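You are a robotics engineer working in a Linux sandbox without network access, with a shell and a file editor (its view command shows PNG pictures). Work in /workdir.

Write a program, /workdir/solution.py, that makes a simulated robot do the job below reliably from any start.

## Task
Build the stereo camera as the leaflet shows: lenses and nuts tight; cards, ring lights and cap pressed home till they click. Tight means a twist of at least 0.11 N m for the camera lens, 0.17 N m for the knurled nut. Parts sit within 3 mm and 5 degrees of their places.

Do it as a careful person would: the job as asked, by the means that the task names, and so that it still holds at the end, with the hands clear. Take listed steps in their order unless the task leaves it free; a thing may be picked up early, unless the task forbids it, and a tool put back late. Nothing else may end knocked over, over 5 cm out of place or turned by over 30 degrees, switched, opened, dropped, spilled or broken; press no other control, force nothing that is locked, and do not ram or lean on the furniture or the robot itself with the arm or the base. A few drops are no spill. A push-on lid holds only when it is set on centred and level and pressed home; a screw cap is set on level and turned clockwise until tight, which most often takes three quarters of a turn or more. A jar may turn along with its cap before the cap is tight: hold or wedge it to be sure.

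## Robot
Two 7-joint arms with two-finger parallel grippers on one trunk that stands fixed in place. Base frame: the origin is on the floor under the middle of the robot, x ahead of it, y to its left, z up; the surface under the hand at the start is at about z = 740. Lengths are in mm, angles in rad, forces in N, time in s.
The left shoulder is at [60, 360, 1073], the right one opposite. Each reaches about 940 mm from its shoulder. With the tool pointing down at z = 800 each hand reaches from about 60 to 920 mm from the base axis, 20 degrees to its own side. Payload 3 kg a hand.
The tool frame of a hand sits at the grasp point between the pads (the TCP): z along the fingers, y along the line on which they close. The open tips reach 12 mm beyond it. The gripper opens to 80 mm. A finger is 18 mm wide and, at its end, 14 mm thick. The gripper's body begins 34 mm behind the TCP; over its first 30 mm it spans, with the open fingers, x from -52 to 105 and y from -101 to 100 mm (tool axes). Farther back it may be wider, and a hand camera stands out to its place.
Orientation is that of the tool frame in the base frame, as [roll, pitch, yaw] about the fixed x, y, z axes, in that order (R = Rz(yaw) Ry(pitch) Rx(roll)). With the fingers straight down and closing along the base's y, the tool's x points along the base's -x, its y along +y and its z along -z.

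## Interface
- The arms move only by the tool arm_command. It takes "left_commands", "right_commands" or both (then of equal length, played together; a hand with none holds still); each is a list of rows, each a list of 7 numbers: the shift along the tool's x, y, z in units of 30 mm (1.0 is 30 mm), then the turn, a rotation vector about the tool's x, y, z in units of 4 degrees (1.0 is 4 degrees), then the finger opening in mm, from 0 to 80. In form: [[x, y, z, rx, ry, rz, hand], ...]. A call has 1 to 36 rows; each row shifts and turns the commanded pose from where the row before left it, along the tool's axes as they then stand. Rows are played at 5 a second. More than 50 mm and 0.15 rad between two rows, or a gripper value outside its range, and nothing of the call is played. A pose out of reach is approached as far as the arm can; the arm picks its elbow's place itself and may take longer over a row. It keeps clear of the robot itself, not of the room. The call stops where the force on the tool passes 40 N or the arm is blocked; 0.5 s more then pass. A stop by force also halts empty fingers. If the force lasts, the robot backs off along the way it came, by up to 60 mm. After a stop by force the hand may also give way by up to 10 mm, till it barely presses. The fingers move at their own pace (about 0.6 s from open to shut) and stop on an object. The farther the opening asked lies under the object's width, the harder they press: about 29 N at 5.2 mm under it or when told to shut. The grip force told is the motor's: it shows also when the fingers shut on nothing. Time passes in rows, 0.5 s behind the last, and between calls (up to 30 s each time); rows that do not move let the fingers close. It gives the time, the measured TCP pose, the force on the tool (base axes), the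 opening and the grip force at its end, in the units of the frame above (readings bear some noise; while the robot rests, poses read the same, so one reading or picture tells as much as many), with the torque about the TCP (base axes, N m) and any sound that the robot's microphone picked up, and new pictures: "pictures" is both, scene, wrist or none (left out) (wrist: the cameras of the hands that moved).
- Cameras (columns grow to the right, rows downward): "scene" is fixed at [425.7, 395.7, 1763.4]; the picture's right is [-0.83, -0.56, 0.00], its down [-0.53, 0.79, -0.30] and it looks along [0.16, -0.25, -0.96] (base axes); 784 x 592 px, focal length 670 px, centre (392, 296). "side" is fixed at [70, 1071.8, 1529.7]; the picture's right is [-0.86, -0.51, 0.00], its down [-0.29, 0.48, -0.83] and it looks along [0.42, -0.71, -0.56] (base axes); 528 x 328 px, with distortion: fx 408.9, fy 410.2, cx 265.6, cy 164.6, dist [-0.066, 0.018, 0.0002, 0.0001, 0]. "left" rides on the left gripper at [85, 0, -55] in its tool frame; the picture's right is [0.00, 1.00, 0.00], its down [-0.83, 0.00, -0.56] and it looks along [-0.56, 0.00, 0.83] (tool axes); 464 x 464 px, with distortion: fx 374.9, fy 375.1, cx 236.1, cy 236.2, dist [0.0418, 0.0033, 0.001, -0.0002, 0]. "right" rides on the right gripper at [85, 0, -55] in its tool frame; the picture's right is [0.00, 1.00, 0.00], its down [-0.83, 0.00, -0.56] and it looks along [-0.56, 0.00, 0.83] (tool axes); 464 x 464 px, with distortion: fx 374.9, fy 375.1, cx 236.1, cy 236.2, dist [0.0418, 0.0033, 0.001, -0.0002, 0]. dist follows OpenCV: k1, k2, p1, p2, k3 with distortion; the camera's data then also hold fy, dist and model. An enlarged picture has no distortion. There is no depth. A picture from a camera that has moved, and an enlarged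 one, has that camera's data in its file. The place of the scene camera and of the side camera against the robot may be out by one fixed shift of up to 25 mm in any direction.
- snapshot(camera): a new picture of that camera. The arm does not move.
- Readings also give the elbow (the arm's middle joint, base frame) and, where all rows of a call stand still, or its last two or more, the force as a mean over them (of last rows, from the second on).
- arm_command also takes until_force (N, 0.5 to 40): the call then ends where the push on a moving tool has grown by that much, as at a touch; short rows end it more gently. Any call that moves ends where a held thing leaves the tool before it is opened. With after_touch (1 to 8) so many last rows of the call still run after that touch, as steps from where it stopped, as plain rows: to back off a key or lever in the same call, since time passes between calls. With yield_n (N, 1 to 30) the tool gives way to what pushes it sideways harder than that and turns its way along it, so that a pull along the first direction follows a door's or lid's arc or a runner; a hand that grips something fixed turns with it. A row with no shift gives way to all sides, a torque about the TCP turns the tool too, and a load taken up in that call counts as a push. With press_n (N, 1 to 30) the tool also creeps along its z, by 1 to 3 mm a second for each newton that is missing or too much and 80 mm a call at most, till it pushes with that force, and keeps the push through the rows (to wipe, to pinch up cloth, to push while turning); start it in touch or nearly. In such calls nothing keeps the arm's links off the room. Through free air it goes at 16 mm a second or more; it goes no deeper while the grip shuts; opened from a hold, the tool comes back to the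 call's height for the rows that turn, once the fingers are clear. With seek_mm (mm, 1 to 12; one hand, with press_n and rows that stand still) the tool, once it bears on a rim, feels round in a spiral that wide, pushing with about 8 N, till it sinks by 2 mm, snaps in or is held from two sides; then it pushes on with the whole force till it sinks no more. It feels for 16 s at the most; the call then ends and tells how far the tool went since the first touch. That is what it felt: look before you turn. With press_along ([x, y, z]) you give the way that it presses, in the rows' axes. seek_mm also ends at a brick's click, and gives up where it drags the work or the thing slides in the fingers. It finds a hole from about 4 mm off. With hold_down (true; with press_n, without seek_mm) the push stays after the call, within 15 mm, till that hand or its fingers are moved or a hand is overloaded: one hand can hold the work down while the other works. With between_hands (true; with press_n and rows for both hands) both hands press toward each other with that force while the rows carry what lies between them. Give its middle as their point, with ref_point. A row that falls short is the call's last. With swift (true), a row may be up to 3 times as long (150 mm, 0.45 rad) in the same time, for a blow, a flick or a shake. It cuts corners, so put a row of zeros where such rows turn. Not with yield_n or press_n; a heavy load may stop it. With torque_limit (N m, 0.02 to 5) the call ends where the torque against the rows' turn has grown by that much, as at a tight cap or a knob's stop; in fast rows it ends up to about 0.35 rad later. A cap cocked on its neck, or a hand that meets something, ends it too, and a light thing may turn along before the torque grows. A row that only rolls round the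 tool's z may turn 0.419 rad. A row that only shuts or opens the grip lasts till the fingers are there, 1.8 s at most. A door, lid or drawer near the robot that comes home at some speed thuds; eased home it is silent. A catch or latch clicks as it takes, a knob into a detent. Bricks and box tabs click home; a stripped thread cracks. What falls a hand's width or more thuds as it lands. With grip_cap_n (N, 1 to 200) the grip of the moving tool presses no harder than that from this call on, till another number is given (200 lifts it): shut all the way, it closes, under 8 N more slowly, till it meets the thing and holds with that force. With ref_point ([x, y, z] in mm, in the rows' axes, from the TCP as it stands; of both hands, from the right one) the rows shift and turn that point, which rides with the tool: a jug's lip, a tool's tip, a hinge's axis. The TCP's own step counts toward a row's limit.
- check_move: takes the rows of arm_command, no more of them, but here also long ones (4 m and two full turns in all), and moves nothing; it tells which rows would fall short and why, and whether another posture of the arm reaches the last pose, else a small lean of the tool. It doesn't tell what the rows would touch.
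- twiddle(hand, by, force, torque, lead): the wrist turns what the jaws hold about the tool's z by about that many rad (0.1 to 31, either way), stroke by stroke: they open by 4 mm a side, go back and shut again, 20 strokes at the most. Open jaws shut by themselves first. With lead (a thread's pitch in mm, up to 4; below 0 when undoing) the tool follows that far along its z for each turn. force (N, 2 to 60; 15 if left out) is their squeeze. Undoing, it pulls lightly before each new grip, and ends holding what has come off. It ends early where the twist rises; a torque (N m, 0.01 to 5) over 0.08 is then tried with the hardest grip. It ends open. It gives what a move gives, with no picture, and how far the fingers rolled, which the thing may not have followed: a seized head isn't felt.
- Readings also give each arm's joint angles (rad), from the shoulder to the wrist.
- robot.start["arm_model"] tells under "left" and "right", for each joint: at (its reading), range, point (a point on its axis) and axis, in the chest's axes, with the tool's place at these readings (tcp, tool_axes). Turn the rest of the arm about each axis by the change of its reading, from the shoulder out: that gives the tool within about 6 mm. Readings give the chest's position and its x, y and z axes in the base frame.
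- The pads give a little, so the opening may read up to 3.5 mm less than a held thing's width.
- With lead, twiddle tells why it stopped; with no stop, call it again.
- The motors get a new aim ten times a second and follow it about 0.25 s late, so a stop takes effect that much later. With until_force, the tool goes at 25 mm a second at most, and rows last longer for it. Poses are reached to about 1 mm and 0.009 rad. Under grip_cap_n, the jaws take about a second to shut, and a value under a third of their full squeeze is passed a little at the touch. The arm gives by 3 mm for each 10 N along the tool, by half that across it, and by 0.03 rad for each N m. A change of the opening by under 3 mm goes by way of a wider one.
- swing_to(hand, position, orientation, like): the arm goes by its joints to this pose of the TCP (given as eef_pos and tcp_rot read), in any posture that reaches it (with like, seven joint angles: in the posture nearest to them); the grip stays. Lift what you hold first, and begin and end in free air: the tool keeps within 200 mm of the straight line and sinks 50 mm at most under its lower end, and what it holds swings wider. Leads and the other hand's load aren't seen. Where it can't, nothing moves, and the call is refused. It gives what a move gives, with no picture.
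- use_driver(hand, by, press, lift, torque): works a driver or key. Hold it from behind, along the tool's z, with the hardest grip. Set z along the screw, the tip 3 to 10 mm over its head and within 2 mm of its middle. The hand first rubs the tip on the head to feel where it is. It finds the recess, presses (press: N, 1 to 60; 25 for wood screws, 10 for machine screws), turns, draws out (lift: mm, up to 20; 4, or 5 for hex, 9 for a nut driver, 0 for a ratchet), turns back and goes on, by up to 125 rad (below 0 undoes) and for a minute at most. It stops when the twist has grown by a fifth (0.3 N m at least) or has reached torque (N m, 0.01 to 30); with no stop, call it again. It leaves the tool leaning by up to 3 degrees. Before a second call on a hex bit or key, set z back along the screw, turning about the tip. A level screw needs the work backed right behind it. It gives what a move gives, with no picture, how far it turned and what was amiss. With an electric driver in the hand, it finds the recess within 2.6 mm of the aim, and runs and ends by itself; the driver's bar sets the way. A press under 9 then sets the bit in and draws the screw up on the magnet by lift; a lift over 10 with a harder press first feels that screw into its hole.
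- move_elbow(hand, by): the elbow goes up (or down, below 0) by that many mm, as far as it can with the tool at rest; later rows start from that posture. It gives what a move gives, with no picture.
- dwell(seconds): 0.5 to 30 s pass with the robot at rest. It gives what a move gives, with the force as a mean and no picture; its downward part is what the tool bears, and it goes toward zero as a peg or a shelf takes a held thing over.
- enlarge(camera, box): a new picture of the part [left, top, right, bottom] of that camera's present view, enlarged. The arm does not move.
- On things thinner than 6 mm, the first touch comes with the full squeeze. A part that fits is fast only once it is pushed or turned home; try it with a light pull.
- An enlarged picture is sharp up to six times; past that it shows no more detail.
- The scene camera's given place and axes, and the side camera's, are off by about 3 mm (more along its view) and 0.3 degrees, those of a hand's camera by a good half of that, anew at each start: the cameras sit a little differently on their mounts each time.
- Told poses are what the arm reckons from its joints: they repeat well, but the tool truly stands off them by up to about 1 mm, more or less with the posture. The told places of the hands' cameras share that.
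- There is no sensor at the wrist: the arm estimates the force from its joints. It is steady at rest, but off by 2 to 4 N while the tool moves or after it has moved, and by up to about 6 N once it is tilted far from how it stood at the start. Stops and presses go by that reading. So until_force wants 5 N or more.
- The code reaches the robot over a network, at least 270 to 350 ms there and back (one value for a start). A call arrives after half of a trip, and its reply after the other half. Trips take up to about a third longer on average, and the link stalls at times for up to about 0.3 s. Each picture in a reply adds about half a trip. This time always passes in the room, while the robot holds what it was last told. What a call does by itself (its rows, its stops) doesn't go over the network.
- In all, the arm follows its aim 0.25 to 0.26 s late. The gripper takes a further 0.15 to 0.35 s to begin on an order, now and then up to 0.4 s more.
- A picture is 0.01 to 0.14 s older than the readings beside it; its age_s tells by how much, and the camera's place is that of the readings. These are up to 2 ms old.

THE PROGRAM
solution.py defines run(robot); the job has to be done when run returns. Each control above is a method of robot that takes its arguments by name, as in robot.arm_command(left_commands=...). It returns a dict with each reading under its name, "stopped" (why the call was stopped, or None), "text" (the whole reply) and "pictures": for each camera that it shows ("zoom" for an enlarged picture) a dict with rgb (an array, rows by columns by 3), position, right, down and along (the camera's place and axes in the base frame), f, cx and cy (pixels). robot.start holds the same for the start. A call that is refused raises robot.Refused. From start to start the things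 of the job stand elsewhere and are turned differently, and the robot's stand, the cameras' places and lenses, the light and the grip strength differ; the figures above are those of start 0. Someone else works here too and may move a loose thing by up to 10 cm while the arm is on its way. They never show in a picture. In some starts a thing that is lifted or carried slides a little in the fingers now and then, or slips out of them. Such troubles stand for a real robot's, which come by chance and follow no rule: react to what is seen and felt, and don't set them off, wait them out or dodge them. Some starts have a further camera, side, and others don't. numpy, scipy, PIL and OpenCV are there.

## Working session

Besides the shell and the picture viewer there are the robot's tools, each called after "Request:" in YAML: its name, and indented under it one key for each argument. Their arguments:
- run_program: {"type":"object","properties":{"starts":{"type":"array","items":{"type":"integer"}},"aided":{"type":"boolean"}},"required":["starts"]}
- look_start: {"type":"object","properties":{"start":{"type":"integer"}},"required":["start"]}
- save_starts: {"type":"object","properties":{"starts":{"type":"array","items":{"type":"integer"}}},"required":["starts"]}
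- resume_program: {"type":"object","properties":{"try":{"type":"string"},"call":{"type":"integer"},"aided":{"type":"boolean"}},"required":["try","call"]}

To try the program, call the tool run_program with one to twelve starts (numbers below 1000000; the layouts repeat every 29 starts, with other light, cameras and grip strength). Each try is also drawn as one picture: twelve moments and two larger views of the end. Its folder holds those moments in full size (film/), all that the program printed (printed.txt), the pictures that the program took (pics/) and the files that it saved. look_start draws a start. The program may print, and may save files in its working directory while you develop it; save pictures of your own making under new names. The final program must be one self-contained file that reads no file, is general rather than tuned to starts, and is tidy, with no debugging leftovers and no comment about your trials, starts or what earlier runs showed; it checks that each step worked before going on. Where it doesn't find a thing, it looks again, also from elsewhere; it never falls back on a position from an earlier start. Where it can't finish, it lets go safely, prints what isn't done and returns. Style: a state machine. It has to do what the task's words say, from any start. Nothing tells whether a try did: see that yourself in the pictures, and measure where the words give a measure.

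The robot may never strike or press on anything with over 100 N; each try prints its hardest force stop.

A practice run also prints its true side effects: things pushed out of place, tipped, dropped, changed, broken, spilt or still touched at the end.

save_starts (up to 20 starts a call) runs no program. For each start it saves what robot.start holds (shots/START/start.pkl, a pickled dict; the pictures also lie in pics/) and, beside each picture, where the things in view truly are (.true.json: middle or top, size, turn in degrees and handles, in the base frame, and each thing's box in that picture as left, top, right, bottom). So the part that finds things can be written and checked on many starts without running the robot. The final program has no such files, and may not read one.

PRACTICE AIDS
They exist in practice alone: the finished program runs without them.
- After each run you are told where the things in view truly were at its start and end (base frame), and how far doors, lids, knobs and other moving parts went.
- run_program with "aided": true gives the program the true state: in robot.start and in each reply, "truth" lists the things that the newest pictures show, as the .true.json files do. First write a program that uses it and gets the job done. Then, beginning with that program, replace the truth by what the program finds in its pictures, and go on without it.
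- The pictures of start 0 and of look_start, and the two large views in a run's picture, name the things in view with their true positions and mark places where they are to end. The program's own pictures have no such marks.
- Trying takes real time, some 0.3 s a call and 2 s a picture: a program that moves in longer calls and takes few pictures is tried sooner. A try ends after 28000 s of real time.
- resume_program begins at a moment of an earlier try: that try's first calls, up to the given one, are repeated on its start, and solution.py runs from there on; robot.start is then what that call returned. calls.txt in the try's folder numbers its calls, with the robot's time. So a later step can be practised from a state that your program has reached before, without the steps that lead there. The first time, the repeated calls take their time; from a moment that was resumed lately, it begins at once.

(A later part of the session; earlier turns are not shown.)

```bash
cd /workdir && sed -n 1,330p src/e_plan.py
```

```text
# ---------------------------------------------------------------------------------------------
# Planning
# ---------------------------------------------------------------------------------------------

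@dataclass(frozen=True)
class Grip:
    """A way to hold a part."""
    width: float                # between the pads
    tips: float                 # height of the fingertips above its foot
    period: float = 15          # the hand may be turned by any multiple of this
    across: float = 0           # yaw of the hand against the part
    tilts: tuple = (0, 10, -10, 18, -18, 26, -26, 33, -33)

    def pose(self, thing, yaw, tilt):
        drop = 12 * np.cos(np.radians(tilt)) + 9 * abs(np.sin(np.radians(tilt)))
        return np.array([*thing.position[:2], thing.position[2] + self.tips + drop, yaw, tilt, 0])


@dataclass(frozen=True)
class Seating:
    """How a kind of part goes into the camera."""
    height: float               # of its foot above the table once it is home
    depth: float                # how far above that it may first bear on a rim
    entered: float = 2.5        # within this of home, it has passed that rim
    host: str = 'base'          # what it sits in
    clicks: bool = False


@dataclass(frozen=True)
class Thread:
    """How a part is screwed on."""
    travel: float
    pitch: float
    torque: float               # N m to tighten it with
    stroke: float               # degrees that the hand turns from where it sets the part on
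    tilt: float


# The first grip seats a part. A second one, by a round top, only moves it about the table.
GRIPS = {
    'base': [Grip(74.8, 4, 180, tilts=(0, 10, -10, 18))],
    'green card': [Grip(9.7, 27, 180, across=90)],
    'blue card': [Grip(9.7, 27, 180, across=90)],
    'projector': [Grip(33.8, 25, 180), Grip(17.8, 47.5)],
    'cube': [Grip(29.7, 13, 90), Grip(28.0, 32)],
    'lens': [Grip(29.2, 20.5)],
    'hood': [Grip(53.8, 53, 180, tilts=(0, 10, 18)), Grip(21.8, 78.8)],
    'nut': [Grip(24.2, 2.5, 10)],
    'filter': [Grip(33.1, 6.5)],
    'ring light': [Grip(53.4, 3.5)],
    'cap': [Grip(29.0, 3)],
}
SEATINGS = {
    'green card': Seating(12, 10, 7.8, clicks=True),
    'blue card': Seating(12, 10, 7.8, clicks=True),
    'projector': Seating(12, 10),
    'cube': Seating(12, 10),
    'lens': Seating(45, 3, 1.5, 'cube'),
    'hood': Seating(12, 13),
    'nut': Seating(17, 2, 1.2),
    'filter': Seating(90, 6, 2.5, 'hood'),
    'ring light': Seating(90, 6, 4, 'hood', clicks=True),
    'cap': Seating(90, 6, 4, 'hood', clicks=True),
}
THREADS = {'lens': Thread(2.2, 0.75, 0.17, 80, 0), 'nut': Thread(6.0, 1.0, 0.17, 76, -26)}

# The opening asked for, less a part's width. A part that slips from a gentle hold is not shot away.
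WIDE, LOOSE, GENTLE, SNUG, FIRM = 13.0, 8.0, -3.4, -5.5, -11.0

MOST_RETRIES = 3                # with a part in hand, before it is taken back

# The leaflet's steps: each part, and its place along the base.
STEPS = [('green card', -37.5), ('blue card', 37.5), ('projector', 0), ('cube', -75), ('cube', 75),
         ('lens', -75), ('lens', 75), ('hood', 0), ('nut', -140), ('nut', 140), ('filter', -75),
         ('filter', 75), ('ring light', -75), ('ring light', 75), ('cap', 0)]


def skin(solids, step):
    """Points spread over the faces of some blocks."""
    points = []
    for solid in solids:
        ticks = [np.linspace(-1, 1, int(2 * half / step) + 2) for half in solid.half]
        grid = np.array(list(product(*ticks)))
        points.append(solid.centre + grid[np.abs(grid).max(1) == 1] * solid.half)
    return np.vstack(points)


BODY_POINTS = skin(HAND_BODY, 20.0)
WRIST_POINTS = 62 * spread_directions(50)
WRIST_SWEEP = skin([block('hand', 240, 240, -141, -140)], 40.0)     # if it may hang to either side


@lru_cache(None)
def finger_points(opening):
    return skin(fingers(min(opening, 80)), 9.0)


class Ground:
    """A map of how high things stand on the table."""
    PITCH, CORNER, SHAPE = 2.0, np.array([200.0, -800.0]), (550, 900)

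    def __init__(self, things):
        self.heights = np.full(self.SHAPE, TABLE, np.float32)
        hulls = [thing.to_room(solid.corners()) for thing in things for solid in thing.solids]
        for hull in sorted(hulls, key=lambda points: points[:, 2].max()):
            cells = np.rint((hull[:, :2] - self.CORNER) / self.PITCH).astype(np.int32)
            outline = cv2.convexHull(cells[:, ::-1].copy())
            cv2.fillConvexPoly(self.heights, outline, hull[:, 2].max())
        self.widened = {}

    def cells(self, points):
        index = np.rint((points[..., :2] - self.CORNER) / self.PITCH).astype(int)
        return index[..., 0].clip(0, self.SHAPE[0] - 1), index[..., 1].clip(0, self.SHAPE[1] - 1)

    def above(self, points, pad):
        """How far points are above all that is within `pad` of them."""
        if pad not in self.widened:
            size = 2 * round(pad / self.PITCH) + 1
            disc = cv2.getStructuringElement(cv2.MORPH_ELLIPSE, (size, size))
            self.widened[pad] = cv2.dilate(self.heights, disc)
        return points[..., 2] - self.widened[pad][self.cells(points)]

    def headroom(self, poses, points, pad):
        """For each pose, how far the lowest of these points of the tool is above the things."""
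        points = poses[:, None, :3] + points @ tool_axes(poses).transpose(0, 2, 1)
        return self.above(points, pad).min(1)

    def shortfall(self, poses, opening):
        """How much higher each pose has to be for the hand to just clear everything."""
        return np.maximum(1.5 - self.headroom(poses, finger_points(opening), 2),
                          4.5 - self.headroom(poses, BODY_POINTS, 6))

    def elbow_room(self, tabletop):
        """For each cell, how far it is from any thing and from the table's edge."""
        outline = cv2.convexHull(np.column_stack(self.cells(GRID[tabletop])[::-1]).astype(np.int32))
        free = cv2.fillConvexPoly(np.zeros(self.SHAPE, np.uint8), outline, 1)
        free[self.heights > TABLE + 1] = 0
        return cv2.distanceTransform(free, cv2.DIST_L2, 5) * self.PITCH


BARE_TABLE = Ground([])


def nominal_seat(base, step):
    kind, along = step
    return Thing(kind, base.to_room([along, 0, SEATINGS[kind].height]), base.axes)


def has_entered(part, seat):
    """Whether a part is in its seat, though perhaps not yet home."""
    play, lean, offset = (THREADS[seat.kind].travel, 15, 5) if seat.kind in THREADS else (0, 5, 3)
    off = part.position - seat.position
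    return (part.kind == seat.kind and part.lean < lean and np.linalg.norm(off[:2]) < offset
            and -3 < off[2] < SEATINGS[seat.kind].entered + play
            and abs(wrap(part.yaw - seat.yaw, SYMMETRY.get(seat.kind, 1))) < 6)


@dataclass(eq=False)
class Move:
    """One arm takes a part to a target: a seat in the camera, or a free place on the table."""
    arm: Arm
    width: float
    part: Thing
    pick: np.ndarray
    target: Thing
    place: np.ndarray
    cost: float
    is_step: bool = False
    is_tumble: bool = False     # the part is put down as planned and left to settle
    is_resumed: bool = False    # the part is in its seat already
    is_drag: bool = False       # the whole camera slides along with the part
    retries: int = 0

    @property
    def squeeze(self):
        return FIRM if self.part.is_long or self.is_drag else SNUG if self.part.lean > 4 else GENTLE

    @property
    def is_on_the_spot(self):
        return self.is_tumble and np.linalg.norm((self.place - self.pick)[:2]) < 40

    def undone(self):
        """The move that takes the part back to where it came from."""
        return Move(self.arm, self.width, self.part, self.place, self.part, self.pick, 0,
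                    is_tumble=self.part.lean > 4, retries=MOST_RETRIES)


def cheapest(moves):
    return min(filter(None, moves), key=lambda move: move.cost, default=None)


# A part that lies on its side or upside down is taken with the hand tilted one way and put down
# with it tilted the other way. That turns it by a quarter, less a little that it falls by itself.

PICK_TILTS = (-38, -34, -30, -22, -12, 0, 12, 24, 36, 46, 51, 56, 62)
FALLS = (0, 4.5, 9)
RIMS = {'green card': 0, 'blue card': 0, 'projector': 5, 'cube': 11, 'lens': 7, 'nut': 5,
        'filter': 14, 'ring light': 24, 'cap': 12}      # how far from its axis both ends are solid


@dataclass
class Pinch:
    """Two opposite sides of a part that the pads can close on, as the part lies."""
    width: float
    closing: np.ndarray
    face: np.ndarray            # the direction of a face that lies between these sides
    touch: np.ndarray           # points, midway between the sides, where they can be touched
    centre: np.ndarray
    wall: tuple = (0, 0, 0)     # the direction of a face at the centre that bars the fingers


@dataclass
class Turning:
    """A way to take a part as it lies, and the tilt at which to put it down with `up` on top."""
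    arm: Arm
    width: float
    pick: np.ndarray
    tilt: float
    up: np.ndarray              # in the part's axes
    cost: float


def quarters(up):
    """How many quarter turns a part with this side up is from standing."""
    return round(1 - up[2])


def pinches(part):
    along, body = part.axes[:, 2], part.body
    level = unit(np.cross(along, Z)) if 1 < part.lean < 179 else part.axes[:, 0]
    steps = np.linspace(-1, 1, 17)[:, None]
    centre = part.to_room(body.centre)
    spine = centre + steps * body.half[2] * along
    if body.is_round:
        for angle in range(0, 180, 15):
            yield Pinch(2 * body.half[0], turn(along, angle) @ level, along, spine, centre)
    else:
        for k in (0, 1):
            touch = spine + steps[:, None] * body.half[1 - k] * part.axes[:, 1 - k]
            yield Pinch(2 * body.half[k], part.axes[:, k], along, touch.reshape(-1, 3), centre)
    if part.kind in RIMS:
        up = top_face(part)
        rim = part.middle + RIMS[part.kind] * up
        yield Pinch(2 * part.bounds.half[2], along, up, rim + 2.5 * steps * up, rim)
    if part.kind == 'hood':
        is_lying = bool(part.lean > 45)
        for x, width in [(0, 22.0)] + [(-75, 41.8), (75, 41.8)] * is_lying:
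            collar, foot = part.to_room([[x, 0, 81], [x, 0, 78.1]])
            touch, centre = collar + 3 * steps * along, foot + (2 if is_lying else 0.7) * Z
            yield Pinch(width, part.axes[:, 0], along, touch, centre, wall=along)
        for flange in part.to_room([[-135, 0, 2.5], [135, 0, 2.5]]) if is_lying else ():
            yield Pinch(5.0, along, top_face(part), flange + 3 * steps * Z, flange)


def pad_overlap(poses, touch):
    """For each pose, over what length the pads lie on the points where a part can be touched."""
    own = np.einsum('npi,nij->npj', touch - poses[:, None, :3], tool_axes(poses))
    on_pad = (np.abs(own[..., 0]) < 8.7) & (own[..., 2] > -7) & (own[..., 2] < 11.7)
    own = np.ma.array(own, mask=np.repeat(~on_pad[..., None], 3, axis=2))
    return np.linalg.norm((own.max(1) - own.min(1)).filled(0), axis=1)


class Planner:
    """Finds the next move toward getting a part into its seat."""

    def __init__(self, arms, camera, loose, fixtures, tabletop, failed):
        self.arms, self.camera, self.loose, self.fixtures = arms, camera, loose, fixtures
        self.base, self.things = camera[0], loose + camera + fixtures
        self.tabletop, self.failed = tabletop, failed
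        self.inland = BARE_TABLE.elbow_room(tabletop)
        self.holds = lru_cache(16)(self._holds)

    def next_move(self, seat):
        return self.part_move(seat) or self.dragging(seat)

    def part_move(self, seat):
        """The next move with the camera standing where it is, unless the base is still bare."""
        things = self.things
        for part in self.loose:
            if has_entered(part, seat):
                return self.resumption(part, seat) or self.righting(part, things, seat)
        for part in self.loose:
            is_on_base = (self.base.distance(part.outline() * [1, 1, 0] + TABLE * Z).min() < 0
                          and part.position[2] > TABLE + 6)
            if part.lean > 4 or is_on_base and part.kind != seat.kind:
                plan = partial(self.righting, part, seat=seat)
                if move := plan(things) or self.clearing([part], plan):
                    return move
        if self.camera == [self.base] and not np.isfinite(self.base_cost(self.base)):
            return self.base_move()
        parts = [part for part in self.loose if part.kind == seat.kind]
        return (self.forestalling()
                or self.fetch(seat, things)
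                or self.clearing([seat] + parts, partial(self.fetch, seat))
                or cheapest(self.righting(part, things, seat) for part in parts
                            if not self.can_pick(part, Ground(without(things, part)))))

    def strain(self, arm, poses, opening, ground, purpose):
        """How awkward each pose is; infinite where it is out of reach or would touch something."""
        stretch, twist, wrist = arm.posture(poses)
        stretch = np.maximum(stretch, arm.posture(poses + 90 * np.eye(6)[2])[0])
        twist = np.abs(twist - np.mean(arm.twist_range))
        costs = (0.003 * poses[:, 4] ** 2 + twist / 300
                 + 0.05 * np.maximum(stretch - 675, 0) + 0.1 * np.maximum(twist - 135, 0))
        for failed_arm, pose in self.failed:
            costs += 6 * (failed_arm is arm) * (np.abs(poses - pose).max(1) < 25)
        costs[(stretch > FULL_STRETCH - (12 if purpose == 'seat' else 6)) | (twist > 152)] = np.inf
        costs[ground.above(wrist[:, None] + WRIST_POINTS, 18).min(1) < 5] = np.inf
        costs += 12 * (ground.above(wrist[:, None] + 1.5 * WRIST_POINTS, 18).min(1) < 0)
        along = tool_axes(poses)[:, :, 2]
        is_straight = (along[:, :2] * unit(poses[:, :2] - arm.shoulder[:2])).sum(1) > 0.58
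        flange = (poses[:, :3] - 207 * along)[is_straight]
        costs[is_straight] += 12 * (ground.above(flange[:, None] + WRIST_SWEEP, 18).min(1) < 0)
        open_ = np.isfinite(costs)
        if open_.any():
            tips, poses = finger_points(opening), poses[open_]
            clear = ((ground.headroom(poses, tips, 2) > -0.5)
                     & (ground.headroom(poses, BODY_POINTS, 6) > 4))
            costs[open_] += (np.where(clear, 0, np.inf)
                             + 2 * (ground.headroom(poses, tips, 8) < -0.5)
                             + 2 * (ground.headroom(poses, BODY_POINTS, 18) < 8))
        return costs

    # ----- Parts that stand -----

    def _holds(self, arm, grip, thing, ground, purpose):
        """The best poses to 'pick', 'put' or 'seat' a thing, with their costs.
```

```bash
cd /workdir && sed -n 330,612p src/e_plan.py
```

```text
        There is one for each way the thing can lie in the hand: tilt and yaw against the thing.
        """
        thread = THREADS.get(thing.kind) if purpose == 'seat' else None
        stroke = thread.stroke if thread else 0
        yaws = thing.yaw + grip.across + stroke / 2 + np.arange(-720, 720, grip.period)
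        yaws = yaws[np.abs(yaws - arm.bearing(thing.position) - np.mean(arm.twist_range)) < 185]
        poses = np.array([grip.pose(thing, yaw, tilt) for yaw in yaws
                          for tilt in ([thread.tilt] if thread else grip.tilts)])
        opening = grip.width + (WIDE if purpose == 'pick' else LOOSE)
        costs = np.max([self.strain(arm, screwed(poses, back), opening, ground, purpose)
                        for back in np.linspace(0, stroke, 1 + int(stroke / 15))], axis=0)
        best, symmetry = {}, min(SYMMETRY.get(thing.kind, 1), 180)
        for cost, pose in zip(costs, poses):
            lie = (pose[4], round(pose[3] - thing.yaw) % symmetry)
            if cost < best.get(lie, (np.inf,))[0]:
                best[lie] = (cost, pose)
        return best

    def can_pick(self, part, ground):
        return any(self.holds(arm, GRIPS[part.kind][0], part, ground, 'pick') for arm in self.arms)

    def seatings(self, seat, ground):
        grip = GRIPS[seat.kind][0]
        return [(cost, arm, pose) for arm in self.arms
                for cost, pose in self.holds(arm, grip, seat, ground, 'seat').values()]

    def seat_cost(self, seat, ground):
        return min((cost for cost, _, _ in self.seatings(seat, ground)), default=np.inf)

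    def resumption(self, part, seat):
        """A move that takes hold of a part in its seat again, to fasten it."""
        ground = Ground(without(self.things, part))
        return cheapest(Move(arm, GRIPS[part.kind][0].width, part,
                             np.r_[pose[:3] + part.position - seat.position, pose[3:]],
                             seat, pose, cost, is_step=True, is_resumed=True)
                        for cost, arm, pose in self.seatings(seat, ground))

    def transfer(self, part, target, ground, is_step):
        """The best way for one arm to take a part to a target, if there is one."""
        moves, grips = [], GRIPS[part.kind]
        for arm, grip in product(self.arms, grips[:1] if is_step else grips):
            picks = self.holds(arm, grip, part, ground, 'pick')
            places = picks and self.holds(arm, grip, target, ground, 'seat' if is_step else 'put')
            for lie in picks.keys() & places.keys():
                (pick_cost, pick), (place_cost, place) = picks[lie], places[lie]
                cost = pick_cost + place_cost + 5 * (grip is not grips[0])
                moves.append(Move(arm, grip.width, part, pick, target, place, cost, is_step))
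        return cheapest(moves)

    def free_places(self, thing, ground, toward):
        """Places on the table with room for a thing, the handiest first."""
        room, places = ground.elbow_room(self.tabletop), []
        spots = GRID[::6, ::6][self.tabletop[::6, ::6]]
        period = min(SYMMETRY.get(thing.kind, 1), 180)
        for yaw in thing.yaw + np.arange(0, period, 30):
            outline = standing(thing.kind, 0, 0, yaw).outline(12.0)[:, :2]
            margin = room[ground.cells(spots[:, None] + outline)].min(1)
            costs = (np.linalg.norm(spots - toward, axis=1) - 4 * np.minimum(margin, 60)
                     + np.maximum(spots[:, 0] - 740, 0) + 0.2 * abs(wrap(yaw - thing.yaw, period)))
            places += [(costs[k], *spots[k], yaw) for k in np.flatnonzero(margin > 22)]
        return [standing(thing.kind, *place[1:]) for place in sorted(places)[:250]]

    def relocation(self, thing, rest, toward, follow_up):
        """A move of a thing to a free place, from where `follow_up` gives a finite further cost."""
        ground, moves = Ground(rest), []
        for place in self.free_places(thing, ground, toward):
            move = self.transfer(thing, place, ground, False)
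            further = follow_up(place, ground) if move else np.inf
            if np.isfinite(further):
                move.cost += further + 8
                moves.append(move)
                if len(moves) == 6:
                    break
        return cheapest(moves)

    def fetch(self, seat, things):
        """A move that seats a part of the right kind, or hands it to where it can be fetched."""
        def onward(place, ground):
            move = self.transfer(place, seat, ground, True)
            return move.cost if move else np.inf

        parts = [(part, Ground(without(things, part))) for part in things
                 if part.kind == seat.kind and part.lean <= 4 and part in self.loose]
        move = cheapest(self.transfer(part, seat, ground, True) for part, ground in parts)
        if move and move.cost < 15:
            return move
        middle = np.array([560.0, seat.position[1] / 2])
        return cheapest([move] + [self.relocation(part, without(things, part), middle, onward)
                                  for part, ground in parts if self.seatings(seat, ground)])

    # ----- Making room -----

    def removal(self, thing, spots, things):
        """A move of a thing to a free place well away from some spots."""
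        toward = np.array([min(thing.position[0], 680), thing.position[1]])
        return self.relocation(thing, without(things, thing), toward,
                               lambda place, _: 0 if place.distance(spots).min() > 150 else np.inf)

    def clearing(self, hemmed, plan):
        """A move that takes a loose thing away from some others, so that `plan` finds a move."""
        things, spots = self.things, np.array([thing.middle for thing in hemmed])
        near = sorted((thing for thing in self.loose if thing not in hemmed and thing.lean <= 4
                       and 'card' not in thing.kind and thing.distance(spots).min() < 150),
                      key=lambda thing: thing.distance(spots).min() - 2 * thing.bounds.half[2])
        if not near or not plan(without(things, *near)):
            return None
        for blocker in [thing for thing in near if plan(without(things, thing))] + near:
            if move := self.removal(blocker, spots, things):
                return move
        return None

    def forestalling(self):
        """A move that takes a part away from where the growing camera would hem it in."""
        seats = [nominal_seat(self.base, step) for step in STEPS]
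        spots = np.array([seat.position for seat in seats])
        for part in self.loose:
            last = max(k for k, seat in enumerate(seats) if seat.kind == part.kind)
            if (last < len(self.camera) or part.lean > 4 or 'card' in part.kind
                    or part.distance(spots).min() > 150):
                continue
            built = [seat.moved(side * seat.axes[:, 1])
                     for seat in seats[:last] for side in (-8, 8)]
            if self.can_pick(part, BARE_TABLE) and not self.can_pick(part, Ground(built)):
                plan = partial(self.removal, part, spots)
                if move := plan(self.things) or self.clearing([part], plan):
                    return move
        return None

    def base_cost(self, base):
        """How awkward the most demanding steps are with the base standing so."""
        bare = Ground(self.fixtures)
        hooded = Ground(self.fixtures + [nominal_seat(base, ('hood', 0))])
        return sum(self.seat_cost(nominal_seat(base, step), hooded if step[0] == 'nut' else bare)
                   for step in STEPS if step[0] in ('lens', 'hood', 'nut'))

    def base_move(self):
        """A move of the bare base to where the arms can do every step."""
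        return self.relocation(self.base, self.loose + self.fixtures,
                               np.array([620.0, self.base.position[1] / 2]),
                               lambda place, _: self.base_cost(place))

    def dragging(self, seat):
        """A move that slides the camera over the table, to where the work can go on."""
        ground = Ground(self.loose + self.fixtures)
        room = ground.elbow_room(self.tabletop)
        handles = [(thing, Ground(without(self.things, thing))) for thing in self.camera
                   if thing.kind in ('base', 'projector', 'hood')]
        holds = [(arm, handle, *hold) for handle, rest in handles for arm in self.arms
                 for hold in self.holds(arm, GRIPS[handle.kind][0], handle, rest, 'pick').values()]
        for length, angle in product((50, 90, 140), (180, 135, 225, 90, 270, 45, 315, 0)):
            shift = length * turn(Z, angle) @ X
            path = self.base.outline(12.0) + np.linspace(0, shift, 11)[:, None]
            margins = room[ground.cells(path)].min(1)
            if margins[1:].min() < np.clip(margins[0] - 2, 1, 10) or margins[-1] < 15:
                continue
            moves = []
            for arm, handle, cost, pick in holds:
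                width, place = GRIPS[handle.kind][0].width, pick + slide(shift, 1)
                cost += self.strain(arm, place[None], width + LOOSE, ground, 'put')[0]
                moves += [Move(arm, width, handle, pick, handle.moved(shift), place, cost,
                               is_drag=True)] * bool(np.isfinite(cost))
            then = Planner(self.arms, [thing.moved(shift) for thing in self.camera], self.loose,
                           self.fixtures, self.tabletop, self.failed)
            if moves and then.part_move(seat.moved(shift)):
                return cheapest(moves)
        return None

    # ----- Parts that have fallen -----

    def turnings(self, part, ground):
        """The ways to take a part and put it down no farther from standing, the best first."""
        found, now = [], quarters(top_face(part) @ part.axes)
        for pinch, side in product(pinches(part), (1, -1)):
            if pinch.width > 76 or abs(pinch.closing[2]) > 0.5:
                continue
            closing = side * pinch.closing
            yaw = np.degrees(np.arctan2(-closing[0], closing[1]))
            pose = np.r_[pinch.centre, yaw, 0, np.degrees(np.arcsin(closing[2]))]
            level, flank = tool_axes(pose), np.cross(closing, pinch.face)
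            for up in (pinch.face, -pinch.face, flank, -flank):
                angle = np.degrees(np.arctan2(-up @ level[:, 0], -up @ level[:, 2]))
                if quarters(up @ part.axes) < now and abs(angle) < 105 or abs(angle) <= 45:
                    found += self.tiltings(part, ground, pinch, pose, up @ part.axes, angle)
        return sorted(found, key=lambda turning: turning.cost)

    def tiltings(self, part, ground, pinch, pose, up, angle):
        """The pairs of tilts with which one pinch can turn a part by `angle`."""
        is_card = 'card' in part.kind and not quarters(up)
        if any(pinch.wall) and part.lean > 45:      # it may swivel till it meets the fingertips
            pairs = [(tilt, 45 - abs(tilt) / 2) for tilt in PICK_TILTS
                     if abs(tilt) >= 30 and abs(angle) > 45]
        else:
            pairs = product(PICK_TILTS, FALLS if abs(angle) > 45 and not is_card else [0])
        triples = [(tilt, tilt - angle - np.sign(tilt - angle) * fall, fall)
                   for tilt, fall in pairs]
        triples = [triple for triple in triples if -46 < triple[1] < 70]
        if not triples:
            return []
        first, second, fall = np.transpose(triples)
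        poses = pose + np.outer(first, np.eye(6)[4])
        axes, corners = tool_axes(poses), part.corners() - pinch.centre
        too_deep = np.maximum(-30 - (axes[:, :, 2] @ corners.T).min(1), 0)
        poses[:, :3] -= axes[:, :, 2] * too_deep[:, None]
        poses[:, :3] -= np.outer((pinch.wall @ axes @ finger_points(0).T).min(1), pinch.wall)
        landing = np.outer(second, np.eye(6)[4])
        vertical = np.einsum('nij,nj->ni', axes, tool_axes(landing)[:, 2])
        landing[:, 2] = (TABLE + ((poses[:, :3] - pinch.centre) * vertical).sum(1)
                         - (vertical @ corners.T).min(1) - 11 * is_card)
        too_low = BARE_TABLE.shortfall(landing, pinch.width + LOOSE).clip(0)
        poses[:, :3] += vertical * too_low[:, None]
        poses[:, 2] += ground.shortfall(poses, pinch.width + WIDE).clip(0)
        overlap = pad_overlap(poses, pinch.touch)
        lever = np.linalg.norm((pinch.centre - part.middle)[:2])
        costs = (20 * quarters(up) + 0.5 * fall + 0.003 * second ** 2 + 0.15 * abs(pose[5])
                 + (lever / 35) ** 2 + np.where(overlap > 3, 40 / overlap.clip(1, 14), np.inf))
        found = []
        for arm in self.arms:
            middle = arm.bearing(pose) + np.mean(arm.twist_range)
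            picks = poses + np.eye(6)[3] * (middle + wrap(pose[3] - middle) - pose[3])
            strains = costs + self.strain(arm, picks, pinch.width + WIDE, ground, 'pick')
            found += [Turning(arm, pinch.width - 0.2, picks[k], second[k], up, strains[k])
                      for k in np.argsort(strains)[:2] if np.isfinite(strains[k])]
        return found

    def landing(self, turning, part, ground, room):
        """The best places on the table at which a turning can end."""
        arm, pick, load = turning.arm, turning.pick, in_tool(part, turning.pick)
        spots = GRID[::8, ::8][self.tabletop[::8, ::8]]
        spots = np.vstack([pick[:2], spots])
        costs = (np.linalg.norm(spots - pick[:2], axis=1) / 60
                 - room[ground.cells(spots)].clip(0, 90) / 30
                 + np.abs(np.linalg.norm(spots - arm.shoulder[:2], axis=1) - 600).clip(100) / 40)
        costs[0] -= 2
        costs[self.inland[ground.cells(spots)] < 60] = np.inf
        some = np.argsort(costs)[:64 if part.is_long else 16]
        pose = np.array([0, 0, 0, 0, turning.tilt, 0])
        z = TABLE - in_room(load, pose).corners()[:, 2].min()
        poses = np.array([[*spot, z, pick[3] + swing, turning.tilt, 0]
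                          for spot in spots[some] for swing in range(-180, 181, 30)])
        costs = (np.repeat(costs[some], 13) + np.abs(poses[:, 3] - pick[3]) / 60 + turning.cost
                 + self.strain(arm, poses, turning.width + LOOSE, ground, 'put'))
        costs[ground.headroom(poses, load.outline(8.0), 12) < -1.5] = np.inf
        if part.is_long:        # it may settle well to one side
            costs += 8 * (ground.headroom(poses, load.outline(20.0), 60) < -1.5)
        moves = []
        each_swing = costs.reshape(-1, 13).argmin(0) * 13 + np.arange(13)
        for k in {*np.argsort(costs)[:3], *each_swing[::2]}:
            held = in_room(load, poses[k])
            moves += [Move(arm, turning.width, part, pick, resting(held, held.axes @ turning.up),
                           poses[k], costs[k], is_tumble=True)] * bool(np.isfinite(costs[k]))
        return moves

    def slotting(self, turning, part, ground, seat):
        """Moves that turn a card straight into its slot, since it hardly stands by itself."""
        arm, load, poses = turning.arm, in_tool(part, turning.pick), []
        yaw = wrap(seat.yaw - in_room(load, np.array([0, 0, 0, 0, turning.tilt, 0])).yaw)
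        for swing in (-360, -180, 0, 180, 360):
            pose = np.array([0, 0, 0, yaw + swing, turning.tilt, 0])
            poses.append(np.r_[seat.position - in_room(load, pose).position, pose[3:]])
        costs = self.strain(arm, np.array(poses), turning.width + LOOSE, ground, 'seat')
        return [Move(arm, turning.width, part, turning.pick, seat, pose, cost, is_step=True)
                for cost, pose in zip(costs + turning.cost - 12, poses) if np.isfinite(cost)]

    def righting(self, part, things, seat):
        """A move that turns a part toward standing, or else takes it to where that can be done."""
        ground = Ground(without(things, part))
        return self.first_turn(part, ground, ground.elbow_room(self.tabletop), seat, 3)

    def first_turn(self, part, ground, room, seat, limit):
        """The first of some moves that stand a part up. It leaves fewer quarters than `limit`."""
        turnings = self.turnings(part, ground)
        for left in range(limit):
            moves = []
            for turning in [t for t in turnings if quarters(t.up) == left][:8]:
                moves += self.landing(turning, part, ground, room)
                if 'card' in part.kind and part.kind == seat.kind and not left:
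                    moves += self.slotting(turning, part, ground, seat)
            for move in sorted(moves, key=lambda move: move.cost):
                if move.is_step or (self.first_turn(move.target, ground, room, seat, left) if left
                                    else self.can_pick(move.target, ground)):
                    return move
        return None
```

```bash
cd /workdir && sed -n 306,345p src/f_build.py; cat src/z_debug.py; cat seg.sh; cat t17.py
```

```text
        return self.sight if move.is_step and move.part.kind == 'hood' else self.approach

    def examine(self):
        """Looks at a part from three sides to tell how it lies."""
        guess = next(thing for thing in self.loose if thing.certainty == GUESSED)
        arm = min(self.arms, key=lambda arm: np.linalg.norm(arm.shoulder - guess.middle))
        is_far = np.linalg.norm((arm.shoulder - guess.middle)[:2]) > 760
        middle, spread = (0, 55) if is_far else (np.mean(arm.twist_range), 115)
        twists = middle + np.array([spread, 0, -spread]) + (0, 25, -25)[self.setbacks % 3]
        size = np.linalg.norm(guess.bounds.half)
        offset = [min(20 - 0.6 * size, 0), 0, 50 + 1.3 * size]
        views = [self.look_from(arm, [*guess.middle + turn(Z, yaw) @ offset, yaw, 0, 0])
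                 for yaw in arm.bearing(guess.middle) + twists]
        seat = self.seat()
        if seat.distance(guess.middle[None])[0] < 20 and guess.kind != 'hood':
            self.locate_assembly(views[1], seat)
        sure, part = identify(guess, views, without(self.scene, guess), self.searched)
        seat = self.seat()
        if sure < (0.35 if has_entered(part, seat) else 0.5):
            self.strike_off(guess)
        self.loose.remove(guess)
        if has_entered(part, seat):
            is_fast = self.fastened or part.kind not in THREADS and not SEATINGS[part.kind].clicks
            if is_fast and part.position[2] - seat.position[2] < SEATED:
                return self.tick_off
            part = seat.placed([*seat.position[:2], part.position[2]], seat.axes)
        part.certainty = EXAMINED
        self.loose.append(part)
        return self.choose

    # ----- States that move a part -----

    def sight(self):
        """The hood hides the base from the hand that holds it, so that hand looks beforehand."""
        arm = self.move.arm
        self.travel(arm, at_height(self.move.place, 900))
        self.locate_assembly(self.observe(arm), self.move.target)
        self.move.target = self.seat()
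        return self.approach



# ===== development hooks =====
import pickle, time, traceback
LOG = open('log.txt', 'w')
CALLS = [0]
TRUTH = {}
NAME = {'camera base': 'base', 'camera cube': 'cube', 'pattern projector': 'projector', 'camera hood': 'hood', 'lens filter': 'filter', 'image card': 'green card', 'power card': 'blue card', 'camera lens': 'lens', 'knurled nut': 'nut', 'ring light': 'ring light', 'projector cap': 'cap'}
VIEWS = []
def log(*a):
    LOG.write(' '.join(str(np.round(x, 2).tolist()) if isinstance(x, (np.ndarray, float, np.floating)) else str(x) for x in a) + '\n'); LOG.flush()
class Spy:
    def __init__(s, r): s.r = r; s.start = r.start; s.Refused = r.Refused; s.last = r.start
    def __getattr__(s, name):
        def call(**k):
            out = getattr(s.r, name)(**k); CALLS[0] += 1
            if 't' in out: s.last = out
            if out.get('truth'): TRUTH['now'] = out['truth']
            if name == 'arm_command':
                h = 'left' if 'left_commands' in k else 'right'
                log('   .', CALLS[0], out['t'], h[0], len(k[h + '_commands']), {a[:5]: b for a, b in k.items() if 'comm' not in a and a not in ('swift', 'press_along')} or '', out[h + '_eef_pos'], 'F', out[h + '_wrist_force'], 'Tz', out[h + '_wrist_torque'][2], 'w', out[h + '_grip_width'], out[h + '_grip_force'], 'q', np.round(out[h + '_joint angles'], 1).tolist(),
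                    [l[:150].replace('the force on the tool changed by as much as was asked', 'force') for l in out['text'].split('\n') if l and not l.startswith(('left_', 'right_', 'chest', 't:', 'left joints', 'right joints'))] or '')
            if name == 'swing_to': log('   swing', CALLS[0], out['t'], k['hand'], out[k['hand'] + '_eef_pos'], out[k['hand'] + '_joint angles'], out['stopped'])
            if name == 'twiddle': log('   . twiddle', CALLS[0], out['t'], out['fingers rolled'], out['strokes'], out['stopped'], out[k['hand'] + '_eef_pos'])
            if name == 'check_move' and 'would fall short' in out['text']: log('   check', out['text'][:400])
            return out
        return call
def truth_near(thing):
    c = [t for t in TRUTH.get('now', []) if NAME.get(t['name']) == thing.kind]
    if not c: return ''
    t = min(c, key=lambda t: np.linalg.norm(np.array(t['centre']) - thing.middle))
    return 'truth %s yaw %s tilt %s foot %s' % (t['centre'], t['yaw'], t['tilt'], t['foot_top_z'][0])
_fit = fit
def fit(views, group, scene, ways, search=True, focus=None):
    p, a = group[0].position.copy(), group[0].axes.copy()
    r = _fit(views, group, scene, ways, search, focus)
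    import sys
    who = sys._getframe(1).f_code.co_name
    if who not in ('confirm', 'calibrate', 'settle'):
        g = group[0]
        log('      fit', who, g.kind, len(group), 'score %.2f n %d' % r, 'moved', g.position - p, Rotation.from_matrix(g.axes @ a.T).as_rotvec(degrees=True), 'at', g.position, round(g.yaw, 1), truth_near(g))
    return r
_identify, _likeliest = identify, likeliest_place
def identify(guess, *a):
    sure, t = _identify(guess, *a); log('   identify', t.kind, 'sure %.2f' % sure, t.middle, 'lean', round(t.lean), 'guess', guess.middle, truth_near(t)); return sure, t
def likeliest_place(kind, views, *a):
    merit, t = _likeliest(kind, views, *a); log('   likeliest', kind, len(views), 'merit %.2f' % merit, t.middle, truth_near(t)); return merit, t
_look = Arm.look
def look(s):
    v = _look(s); VIEWS.append((CALLS[0], s.side, v.rgb, v.focal, v.centre, v.eye.copy(), v.axes.copy(), s.measured, float(s.reading('grip_width')), TRUTH.get('now')))
    log('   look', len(VIEWS) - 1, s.measured)
    return v
Arm.look = look
def wrap_state(name):
    f = getattr(Builder, name)
    def g(s):
        log('==', name, s.robot.last['t'], len(s.mounted))
        t0 = time.process_time()
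        try: r = f(s)
        except Exception as e:
            if 'no way' in str(e): s.setbacks += 4
            log('!!', name, type(e).__name__, e, '' if isinstance(e, Setback) else traceback.format_exc()); raise
        if name == 'choose' and s.move and r.__name__ in ('sight', 'approach'):
            m = s.move; log('   plan', m.arm.side, m.part.kind, 'drag' if m.is_drag else 'resume' if m.is_resumed else 'step' if m.is_step else 'tumble' if m.is_tumble else 'relocate', m.width, m.pick, '->', m.place, 'cost', m.cost, 'cpu', time.process_time() - t0)
        if name == 'survey': log('   found', [(t.kind[:5] + '?!!'[t.certainty] * (t.certainty != 1), *t.position[:2].round().astype(int).tolist(), round(t.yaw)) for t in s.scene if t not in s.mounted], 'missing', s.missing)
        if name == 'calibrate': log('   mounts', *[np.r_[a.mount[:3], np.degrees(a.mount[3:])] for a in s.arms])
        if s.stale: log('   STALE')
        return r
    g.__name__ = name
    setattr(Builder, name, g)
for n in STATES_TO_LOG: wrap_state(n)
def run(robot):
    b = Builder(Spy(robot))
    try: b.run()
    finally:
        log('end', b.robot.last['t'], len(b.mounted))
        pickle.dump([(v[0], v[1], cv2.imencode('.png', v[2])[1]) + v[3:] for v in VIEWS], open('views.pkl', 'wb'))
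#!/bin/bash
# seg.sh run from to [width] [q]
if [ -n "$5" ]; then Q='s/XXXX//'; else Q='s/ q \[[^]]*\]//'; fi
sed -n "$2,$3p" runs/$1/log.txt | grep -v "fit best_fit" | sed -E "$Q; s/; the commanded pose.*//; s/ \((left|right) hand\)//; s/, /,/g; s/^ +/ /" | cut -c1-${4:-200}
import glob,re,sys
import numpy as np
rows=[]
for f in sorted(sum([glob.glob(f'/workdir/runs/{r}_*/log.txt') for r in sys.argv[2:]],[])):
    L=open(f).read().split('\n'); kind=None; pick=None
    for i,l in enumerate(L):
        if l.startswith('   plan'): kind=l.split()[2] if ' step ' in l else None
        if "'grip_': 200" in l: pick=eval(re.search(r'\} (\[[^\]]*\])',l).group(1))[2]
        if l.startswith('== set_down') and kind==sys.argv[1]:
            zs=[]; j=i+1
            while not L[j].startswith(('==','!!')):
                m=re.search(r"\{'(until|press)': (\d+)[^}]*\} (\[[^\]]*\])",L[j])
                if m: zs.append((m.group(1)[0]+m.group(2),eval(m.group(3))[2]))
                j+=1
            res=L[j][:14]
            k=j+1; st=None
            if 'fasten' in res:
                while 'press' not in L[k]: k+=1
                st=eval(re.search(r"\} (\[[^\]]*\])",L[k]).group(1))[2]
            dep={'nut':8,'lens':9}[kind]
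            if zs: print(f.split('/')[-2],i,'pick',pick,'goal %.1f'%(zs[0][1]-dep),' '.join('%s:%.1f'%(a,z-zs[0][1]+dep) for a,z in zs[1:]),'abs %.1f'%zs[-1][1],res[:9],st)
```

```bash
cd /workdir && ls runs/036*; grep -n -E "^(!!|end)" runs/036_107/log.txt | head -30; python t17.py lens 036 031 | head -70
```

```text
runs/036_start107:
calls.txt
film
film.png
log.txt
pics
printed.txt
solution.py
views.pkl

runs/036_start108:
calls.txt
film
film.png
log.txt
pics
printed.txt
solution.py
views.pkl

runs/036_start109:
calls.txt
film
film.png
log.txt
pics
printed.txt
solution.py
views.pkl

runs/036_start110:
calls.txt
film
film.png
log.txt
pics
printed.txt
solution.py
views.pkl

runs/036_start111:
calls.txt
film
film.png
log.txt
pics
printed.txt
solution.py
views.pkl

runs/036_start112:
calls.txt
film
film.png
log.txt
pics
printed.txt
solution.py
views.pkl

runs/036_start113:
calls.txt
film
film.png
log.txt
pics
printed.txt
solution.py
views.pkl

runs/036_start114:
calls.txt
film
film.png
log.txt
pics
printed.txt
solution.py
views.pkl

runs/036_start115:
calls.txt
film
film.png
log.txt
pics
printed.txt
solution.py
views.pkl

runs/036_start116:
calls.txt
film
film.png
log.txt
pics
printed.txt
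solution.py
views.pkl

runs/036_start117:
calls.txt
film
film.png
log.txt
pics
printed.txt
solution.py
views.pkl

runs/036_start118:
calls.txt
film
film.png
log.txt
pics
printed.txt
solution.py
views.pkl
031_start232 248 pick 772.3 goal 818.6 u6:1.3 abs 819.9 == fasten 819.7
031_start232 317 pick 772.6 goal 821.6 u6:0.2 abs 821.8 == fasten 821.7
031_start233 249 pick 772.5 goal 819.5 u6:0.7 abs 820.2 == fasten 820.0
031_start233 317 pick 772.3 goal 818.7 u6:1.0 abs 819.7 == fasten 819.7
031_start235 337 pick 773.2 goal 819.9 u6:0.9 abs 820.8 == fasten 820.6
031_start235 382 pick 772.6 goal 819.3 u6:0.9 abs 820.2 == fasten 819.9
031_start236 250 pick 772.8 goal 820.0 u6:0.7 abs 820.7 == fasten 820.3
031_start236 295 pick 772.0 goal 818.9 u6:0.7 abs 819.6 == fasten 819.5
031_start238 273 pick 773.1 goal 820.1 u6:0.5 abs 820.6 == fasten 820.3
031_start238 318 pick 771.8 goal 818.2 u6:1.0 abs 819.2 == fasten 818.9
031_start240 247 pick 771.7 goal 818.9 u6:0.5 abs 819.4 == fasten 818.9
031_start240 291 pick 771.9 goal 818.4 u6:0.8 abs 819.2 == fasten 819.3
031_start242 428 pick 772.8 goal 819.7 u6:0.7 abs 820.4 == fasten 820.2
031_start242 472 pick 772.0 goal 819.2 u6:0.9 abs 820.1 == fasten 819.7
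031_start243 313 pick 773.0 goal 820.5 u6:0.3 abs 820.8 == fasten 820.4
031_start243 381 pick 772.9 goal 820.0 u6:0.4 abs 820.4 == fasten 820.3
031_start246 250 pick 772.2 goal 819.3 u6:0.3 abs 819.6 == fasten 819.6
031_start246 295 pick 772.6 goal 820.6 u6:2.2 u12:-0.1 abs 820.5 == fasten 820.3
031_start248 328 pick 771.9 goal 818.7 u6:0.7 abs 819.4 == fasten 819.0
031_start248 398 pick 773.0 goal 820.9 u6:-0.4 abs 820.5 == fasten 820.1
031_start249 283 pick 773.1 goal 820.9 u6:-0.6 abs 820.3 == fasten 820.0
031_start249 328 pick 771.7 goal 819.1 u6:0.0 abs 819.1 == fasten 819.1
031_start251 247 pick 772.1 goal 819.0 u6:0.7 abs 819.7 == fasten 819.1
031_start251 315 pick 772.2 goal 820.2 u6:-0.4 abs 819.8 == fasten 819.6
036_start107 435 pick 772.4 goal 820.4 u6:2.8 u12:2.7 p3:2.6 abs 823.0 !! set_do None
036_start107 462 pick 772.4 goal 823.7 u6:8.7 u12:8.8 p3:-0.8 abs 822.9 !! set_do None
036_start107 489 pick 772.4 goal 819.7 u6:3.2 u12:3.0 p3:2.8 abs 822.5 !! set_do None
036_start107 514 pick 772.4 goal 771.0 u6:-2.4 abs 768.6 == put_do None
036_start108 276 pick 772.4 goal 819.3 u6:0.2 abs 819.5 == fasten 819.3
036_start108 321 pick 772.7 goal 821.0 u6:-0.3 abs 820.7 == fasten 820.6
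036_start109 312 pick 771.8 goal 818.6 u6:2.9 u12:0.6 abs 819.2 == fasten 819.0
036_start109 357 pick 773.3 goal 820.3 u6:0.5 abs 820.8 == fasten 820.5
036_start110 362 pick 771.2 goal 817.7 u6:1.5 abs 819.2 == fasten 818.9
036_start110 406 pick 772.4 goal 819.6 u6:0.6 abs 820.2 == fasten 819.8
036_start111 287 pick 772.0 goal 818.8 u6:1.0 abs 819.8 == fasten 819.4
036_start111 356 pick 772.7 goal 820.9 u6:-0.6 abs 820.3 == fasten 820.1
036_start112 395 pick 772.8 goal 819.9 u6:0.4 abs 820.3 == fasten 820.3
036_start112 440 pick 772.4 goal 819.7 u6:0.3 abs 820.0 == fasten 819.8
036_start113 276 pick 771.9 goal 818.6 u6:1.2 abs 819.8 == fasten 819.2
036_start113 320 pick 772.8 goal 820.1 u6:0.3 abs 820.4 == fasten 820.3
036_start114 393 pick 772.1 goal 819.3 u6:0.2 abs 819.5 == fasten 819.3
036_start114 511 pick 773.0 goal 819.5 u6:1.1 abs 820.6 == fasten 820.1
036_start115 321 pick 772.2 goal 819.8 u6:-0.2 abs 819.6 == fasten 819.4
036_start115 366 pick 773.5 goal 821.7 u6:-0.7 abs 821.0 == fasten 820.8
036_start116 253 pick 772.3 goal 819.2 u6:0.8 abs 820.0 == fasten 819.7
036_start116 297 pick 772.6 goal 824.7 u6:-0.5 abs 824.2 == fasten 824.1
036_start117 249 pick 772.3 goal 819.0 u6:0.8 abs 819.8 == fasten 819.5
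036_start117 317 pick 772.5 goal 820.3 u6:-0.2 abs 820.1 == fasten 820.5
036_start118 250 pick 772.1 goal 818.9 u6:0.9 abs 819.8 == fasten 819.4
036_start118 295 pick 772.5 goal 819.8 u6:0.3 abs 820.1 == fasten 819.9grep: runs/036_107/log.txt: No such file or directory
```

```bash
cd /workdir && python t17.py nut 036 031 | head -70
```

```text
031_start232 425 pick 757.8 goal 781.1 u6:-0.5 abs 780.6 == fasten 780.4
031_start232 490 pick 757.7 goal 781.5 u6:0.9 u12:0.8 p3:-0.3 abs 781.2 == fasten 780.9
031_start233 399 pick 757.0 goal 780.1 u6:-0.5 abs 779.6 == fasten 779.4
031_start233 488 pick 757.9 goal 782.0 u6:-1.6 abs 780.4 == fasten 780.2
031_start235 566 pick 757.5 goal 780.3 u6:-0.2 abs 780.1 == fasten 779.8
031_start235 658 pick 758.0 goal 781.3 u6:-0.8 abs 780.5 == fasten 780.3
031_start236 400 pick 757.6 goal 781.5 u6:-1.1 abs 780.4 == fasten 780.2
031_start236 488 pick 757.3 goal 780.8 u6:-0.6 abs 780.2 == fasten 780.0
031_start238 427 pick 757.1 goal 780.3 u6:-0.4 abs 779.9 == fasten 779.6
031_start238 490 pick 757.4 goal 781.5 u6:0.4 u12:-1.4 abs 780.1 == fasten 779.9
031_start240 374 pick 757.0 goal 781.7 u6:-1.5 abs 780.2 == fasten 779.7
031_start240 437 pick 756.9 goal 780.8 u6:-1.2 abs 779.6 == fasten 779.4
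031_start242 554 pick 757.1 goal 779.5 u6:0.3 abs 779.8 == fasten 779.6
031_start242 617 pick 756.8 goal 779.5 u6:2.2 u12:2.2 p3:0.2 abs 779.7 == fasten 779.5
031_start243 486 pick 757.4 goal 780.4 u6:-0.4 abs 780.0 == fasten 779.8
031_start243 551 pick 757.2 goal 780.4 u6:-0.6 abs 779.8 == fasten 779.7
031_start246 403 pick 757.6 goal 781.5 u6:0.6 u12:0.8 p3:-1.3 abs 780.2 == fasten 780.0
031_start246 474 pick 757.3 goal 779.9 u6:0.6 abs 780.5 == fasten 780.3
031_start248 502 pick 757.0 goal 780.1 u6:-0.2 abs 779.9 == fasten 779.7
031_start248 567 pick 757.8 goal 780.2 u6:1.0 abs 781.2 == fasten 780.8
031_start249 441 pick 756.5 goal 779.2 u6:0.3 abs 779.5 == fasten 779.4
031_start249 531 pick 757.1 goal 779.5 u6:0.4 abs 779.9 == fasten 779.7
031_start251 399 pick 757.8 goal 781.3 u6:-0.3 abs 781.0 == fasten 780.5
031_start251 489 pick 757.5 goal 780.4 u6:2.4 u12:-0.1 abs 780.3 == fasten 780.1
036_start108 404 pick 756.2 goal 779.3 u6:-0.1 abs 779.2 == fasten 778.8
036_start108 493 pick 757.9 goal 782.0 u6:-1.3 abs 780.7 == fasten 780.3
036_start109 467 pick 757.1 goal 780.0 u6:-0.2 abs 779.8 == fasten 779.5
036_start109 543 pick 757.0 goal 780.4 u6:-0.5 abs 779.9 == fasten 779.6
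036_start110 502 pick 756.4 goal 779.6 u6:-0.1 abs 779.5 == fasten 779.2
036_start110 621 pick 757.2 goal 780.7 u6:-0.3 abs 780.4 == fasten 780.2
036_start111 618 pick 756.9 goal 779.3 u6:0.9 abs 780.2 == fasten 780.0
036_start112 523 pick 757.2 goal 780.9 u6:-0.4 abs 780.5 == fasten 780.1
036_start112 632 pick 757.5 goal 780.9 u6:-0.3 abs 780.6 == fasten 780.3
036_start113 402 pick 757.0 goal 780.8 u6:-1.0 abs 779.8 == fasten 779.5
036_start113 492 pick 758.1 goal 780.8 u6:-0.1 abs 780.7 == fasten 780.5
036_start114 623 pick 756.9 goal 779.7 u6:-0.2 abs 779.5 == fasten 779.3
036_start114 691 pick 756.6 goal 778.7 u6:0.6 abs 779.3 == fasten 779.2
036_start115 450 pick 756.8 goal 779.7 u6:2.1 u12:1.7 p3:1.6 abs 781.3 !! set_do None
036_start115 476 pick 756.8 goal 779.6 u6:1.4 abs 781.0 == fasten 781.2
036_start115 652 pick 757.7 goal 780.6 u6:-0.2 abs 780.4 == fasten 780.2
036_start116 406 pick 757.6 goal 780.6 u6:0.1 abs 780.7 == fasten 780.1
036_start116 571 pick 756.9 goal 780.1 u6:-0.5 abs 779.6 == fasten 779.4
036_start117 400 pick 756.8 goal 780.4 u6:-0.8 abs 779.6 == fasten 779.4
036_start117 493 pick 757.9 goal 781.5 u6:-0.8 abs 780.7 == fasten 780.5
036_start118 401 pick 757.1 goal 779.7 u6:2.0 u12:2.0 p3:0.1 abs 779.8 !! set_do None
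036_start118 425 pick 757.1 goal 755.2 u6:1.5 abs 756.7 == put_do None
036_start118 478 pick 757.4 goal 780.7 u6:1.4 u12:1.4 p3:-0.8 abs 779.9 == fasten 779.7
036_start118 570 pick 756.6 goal 779.9 u6:-0.5 abs 779.4 == fasten 779.5
```

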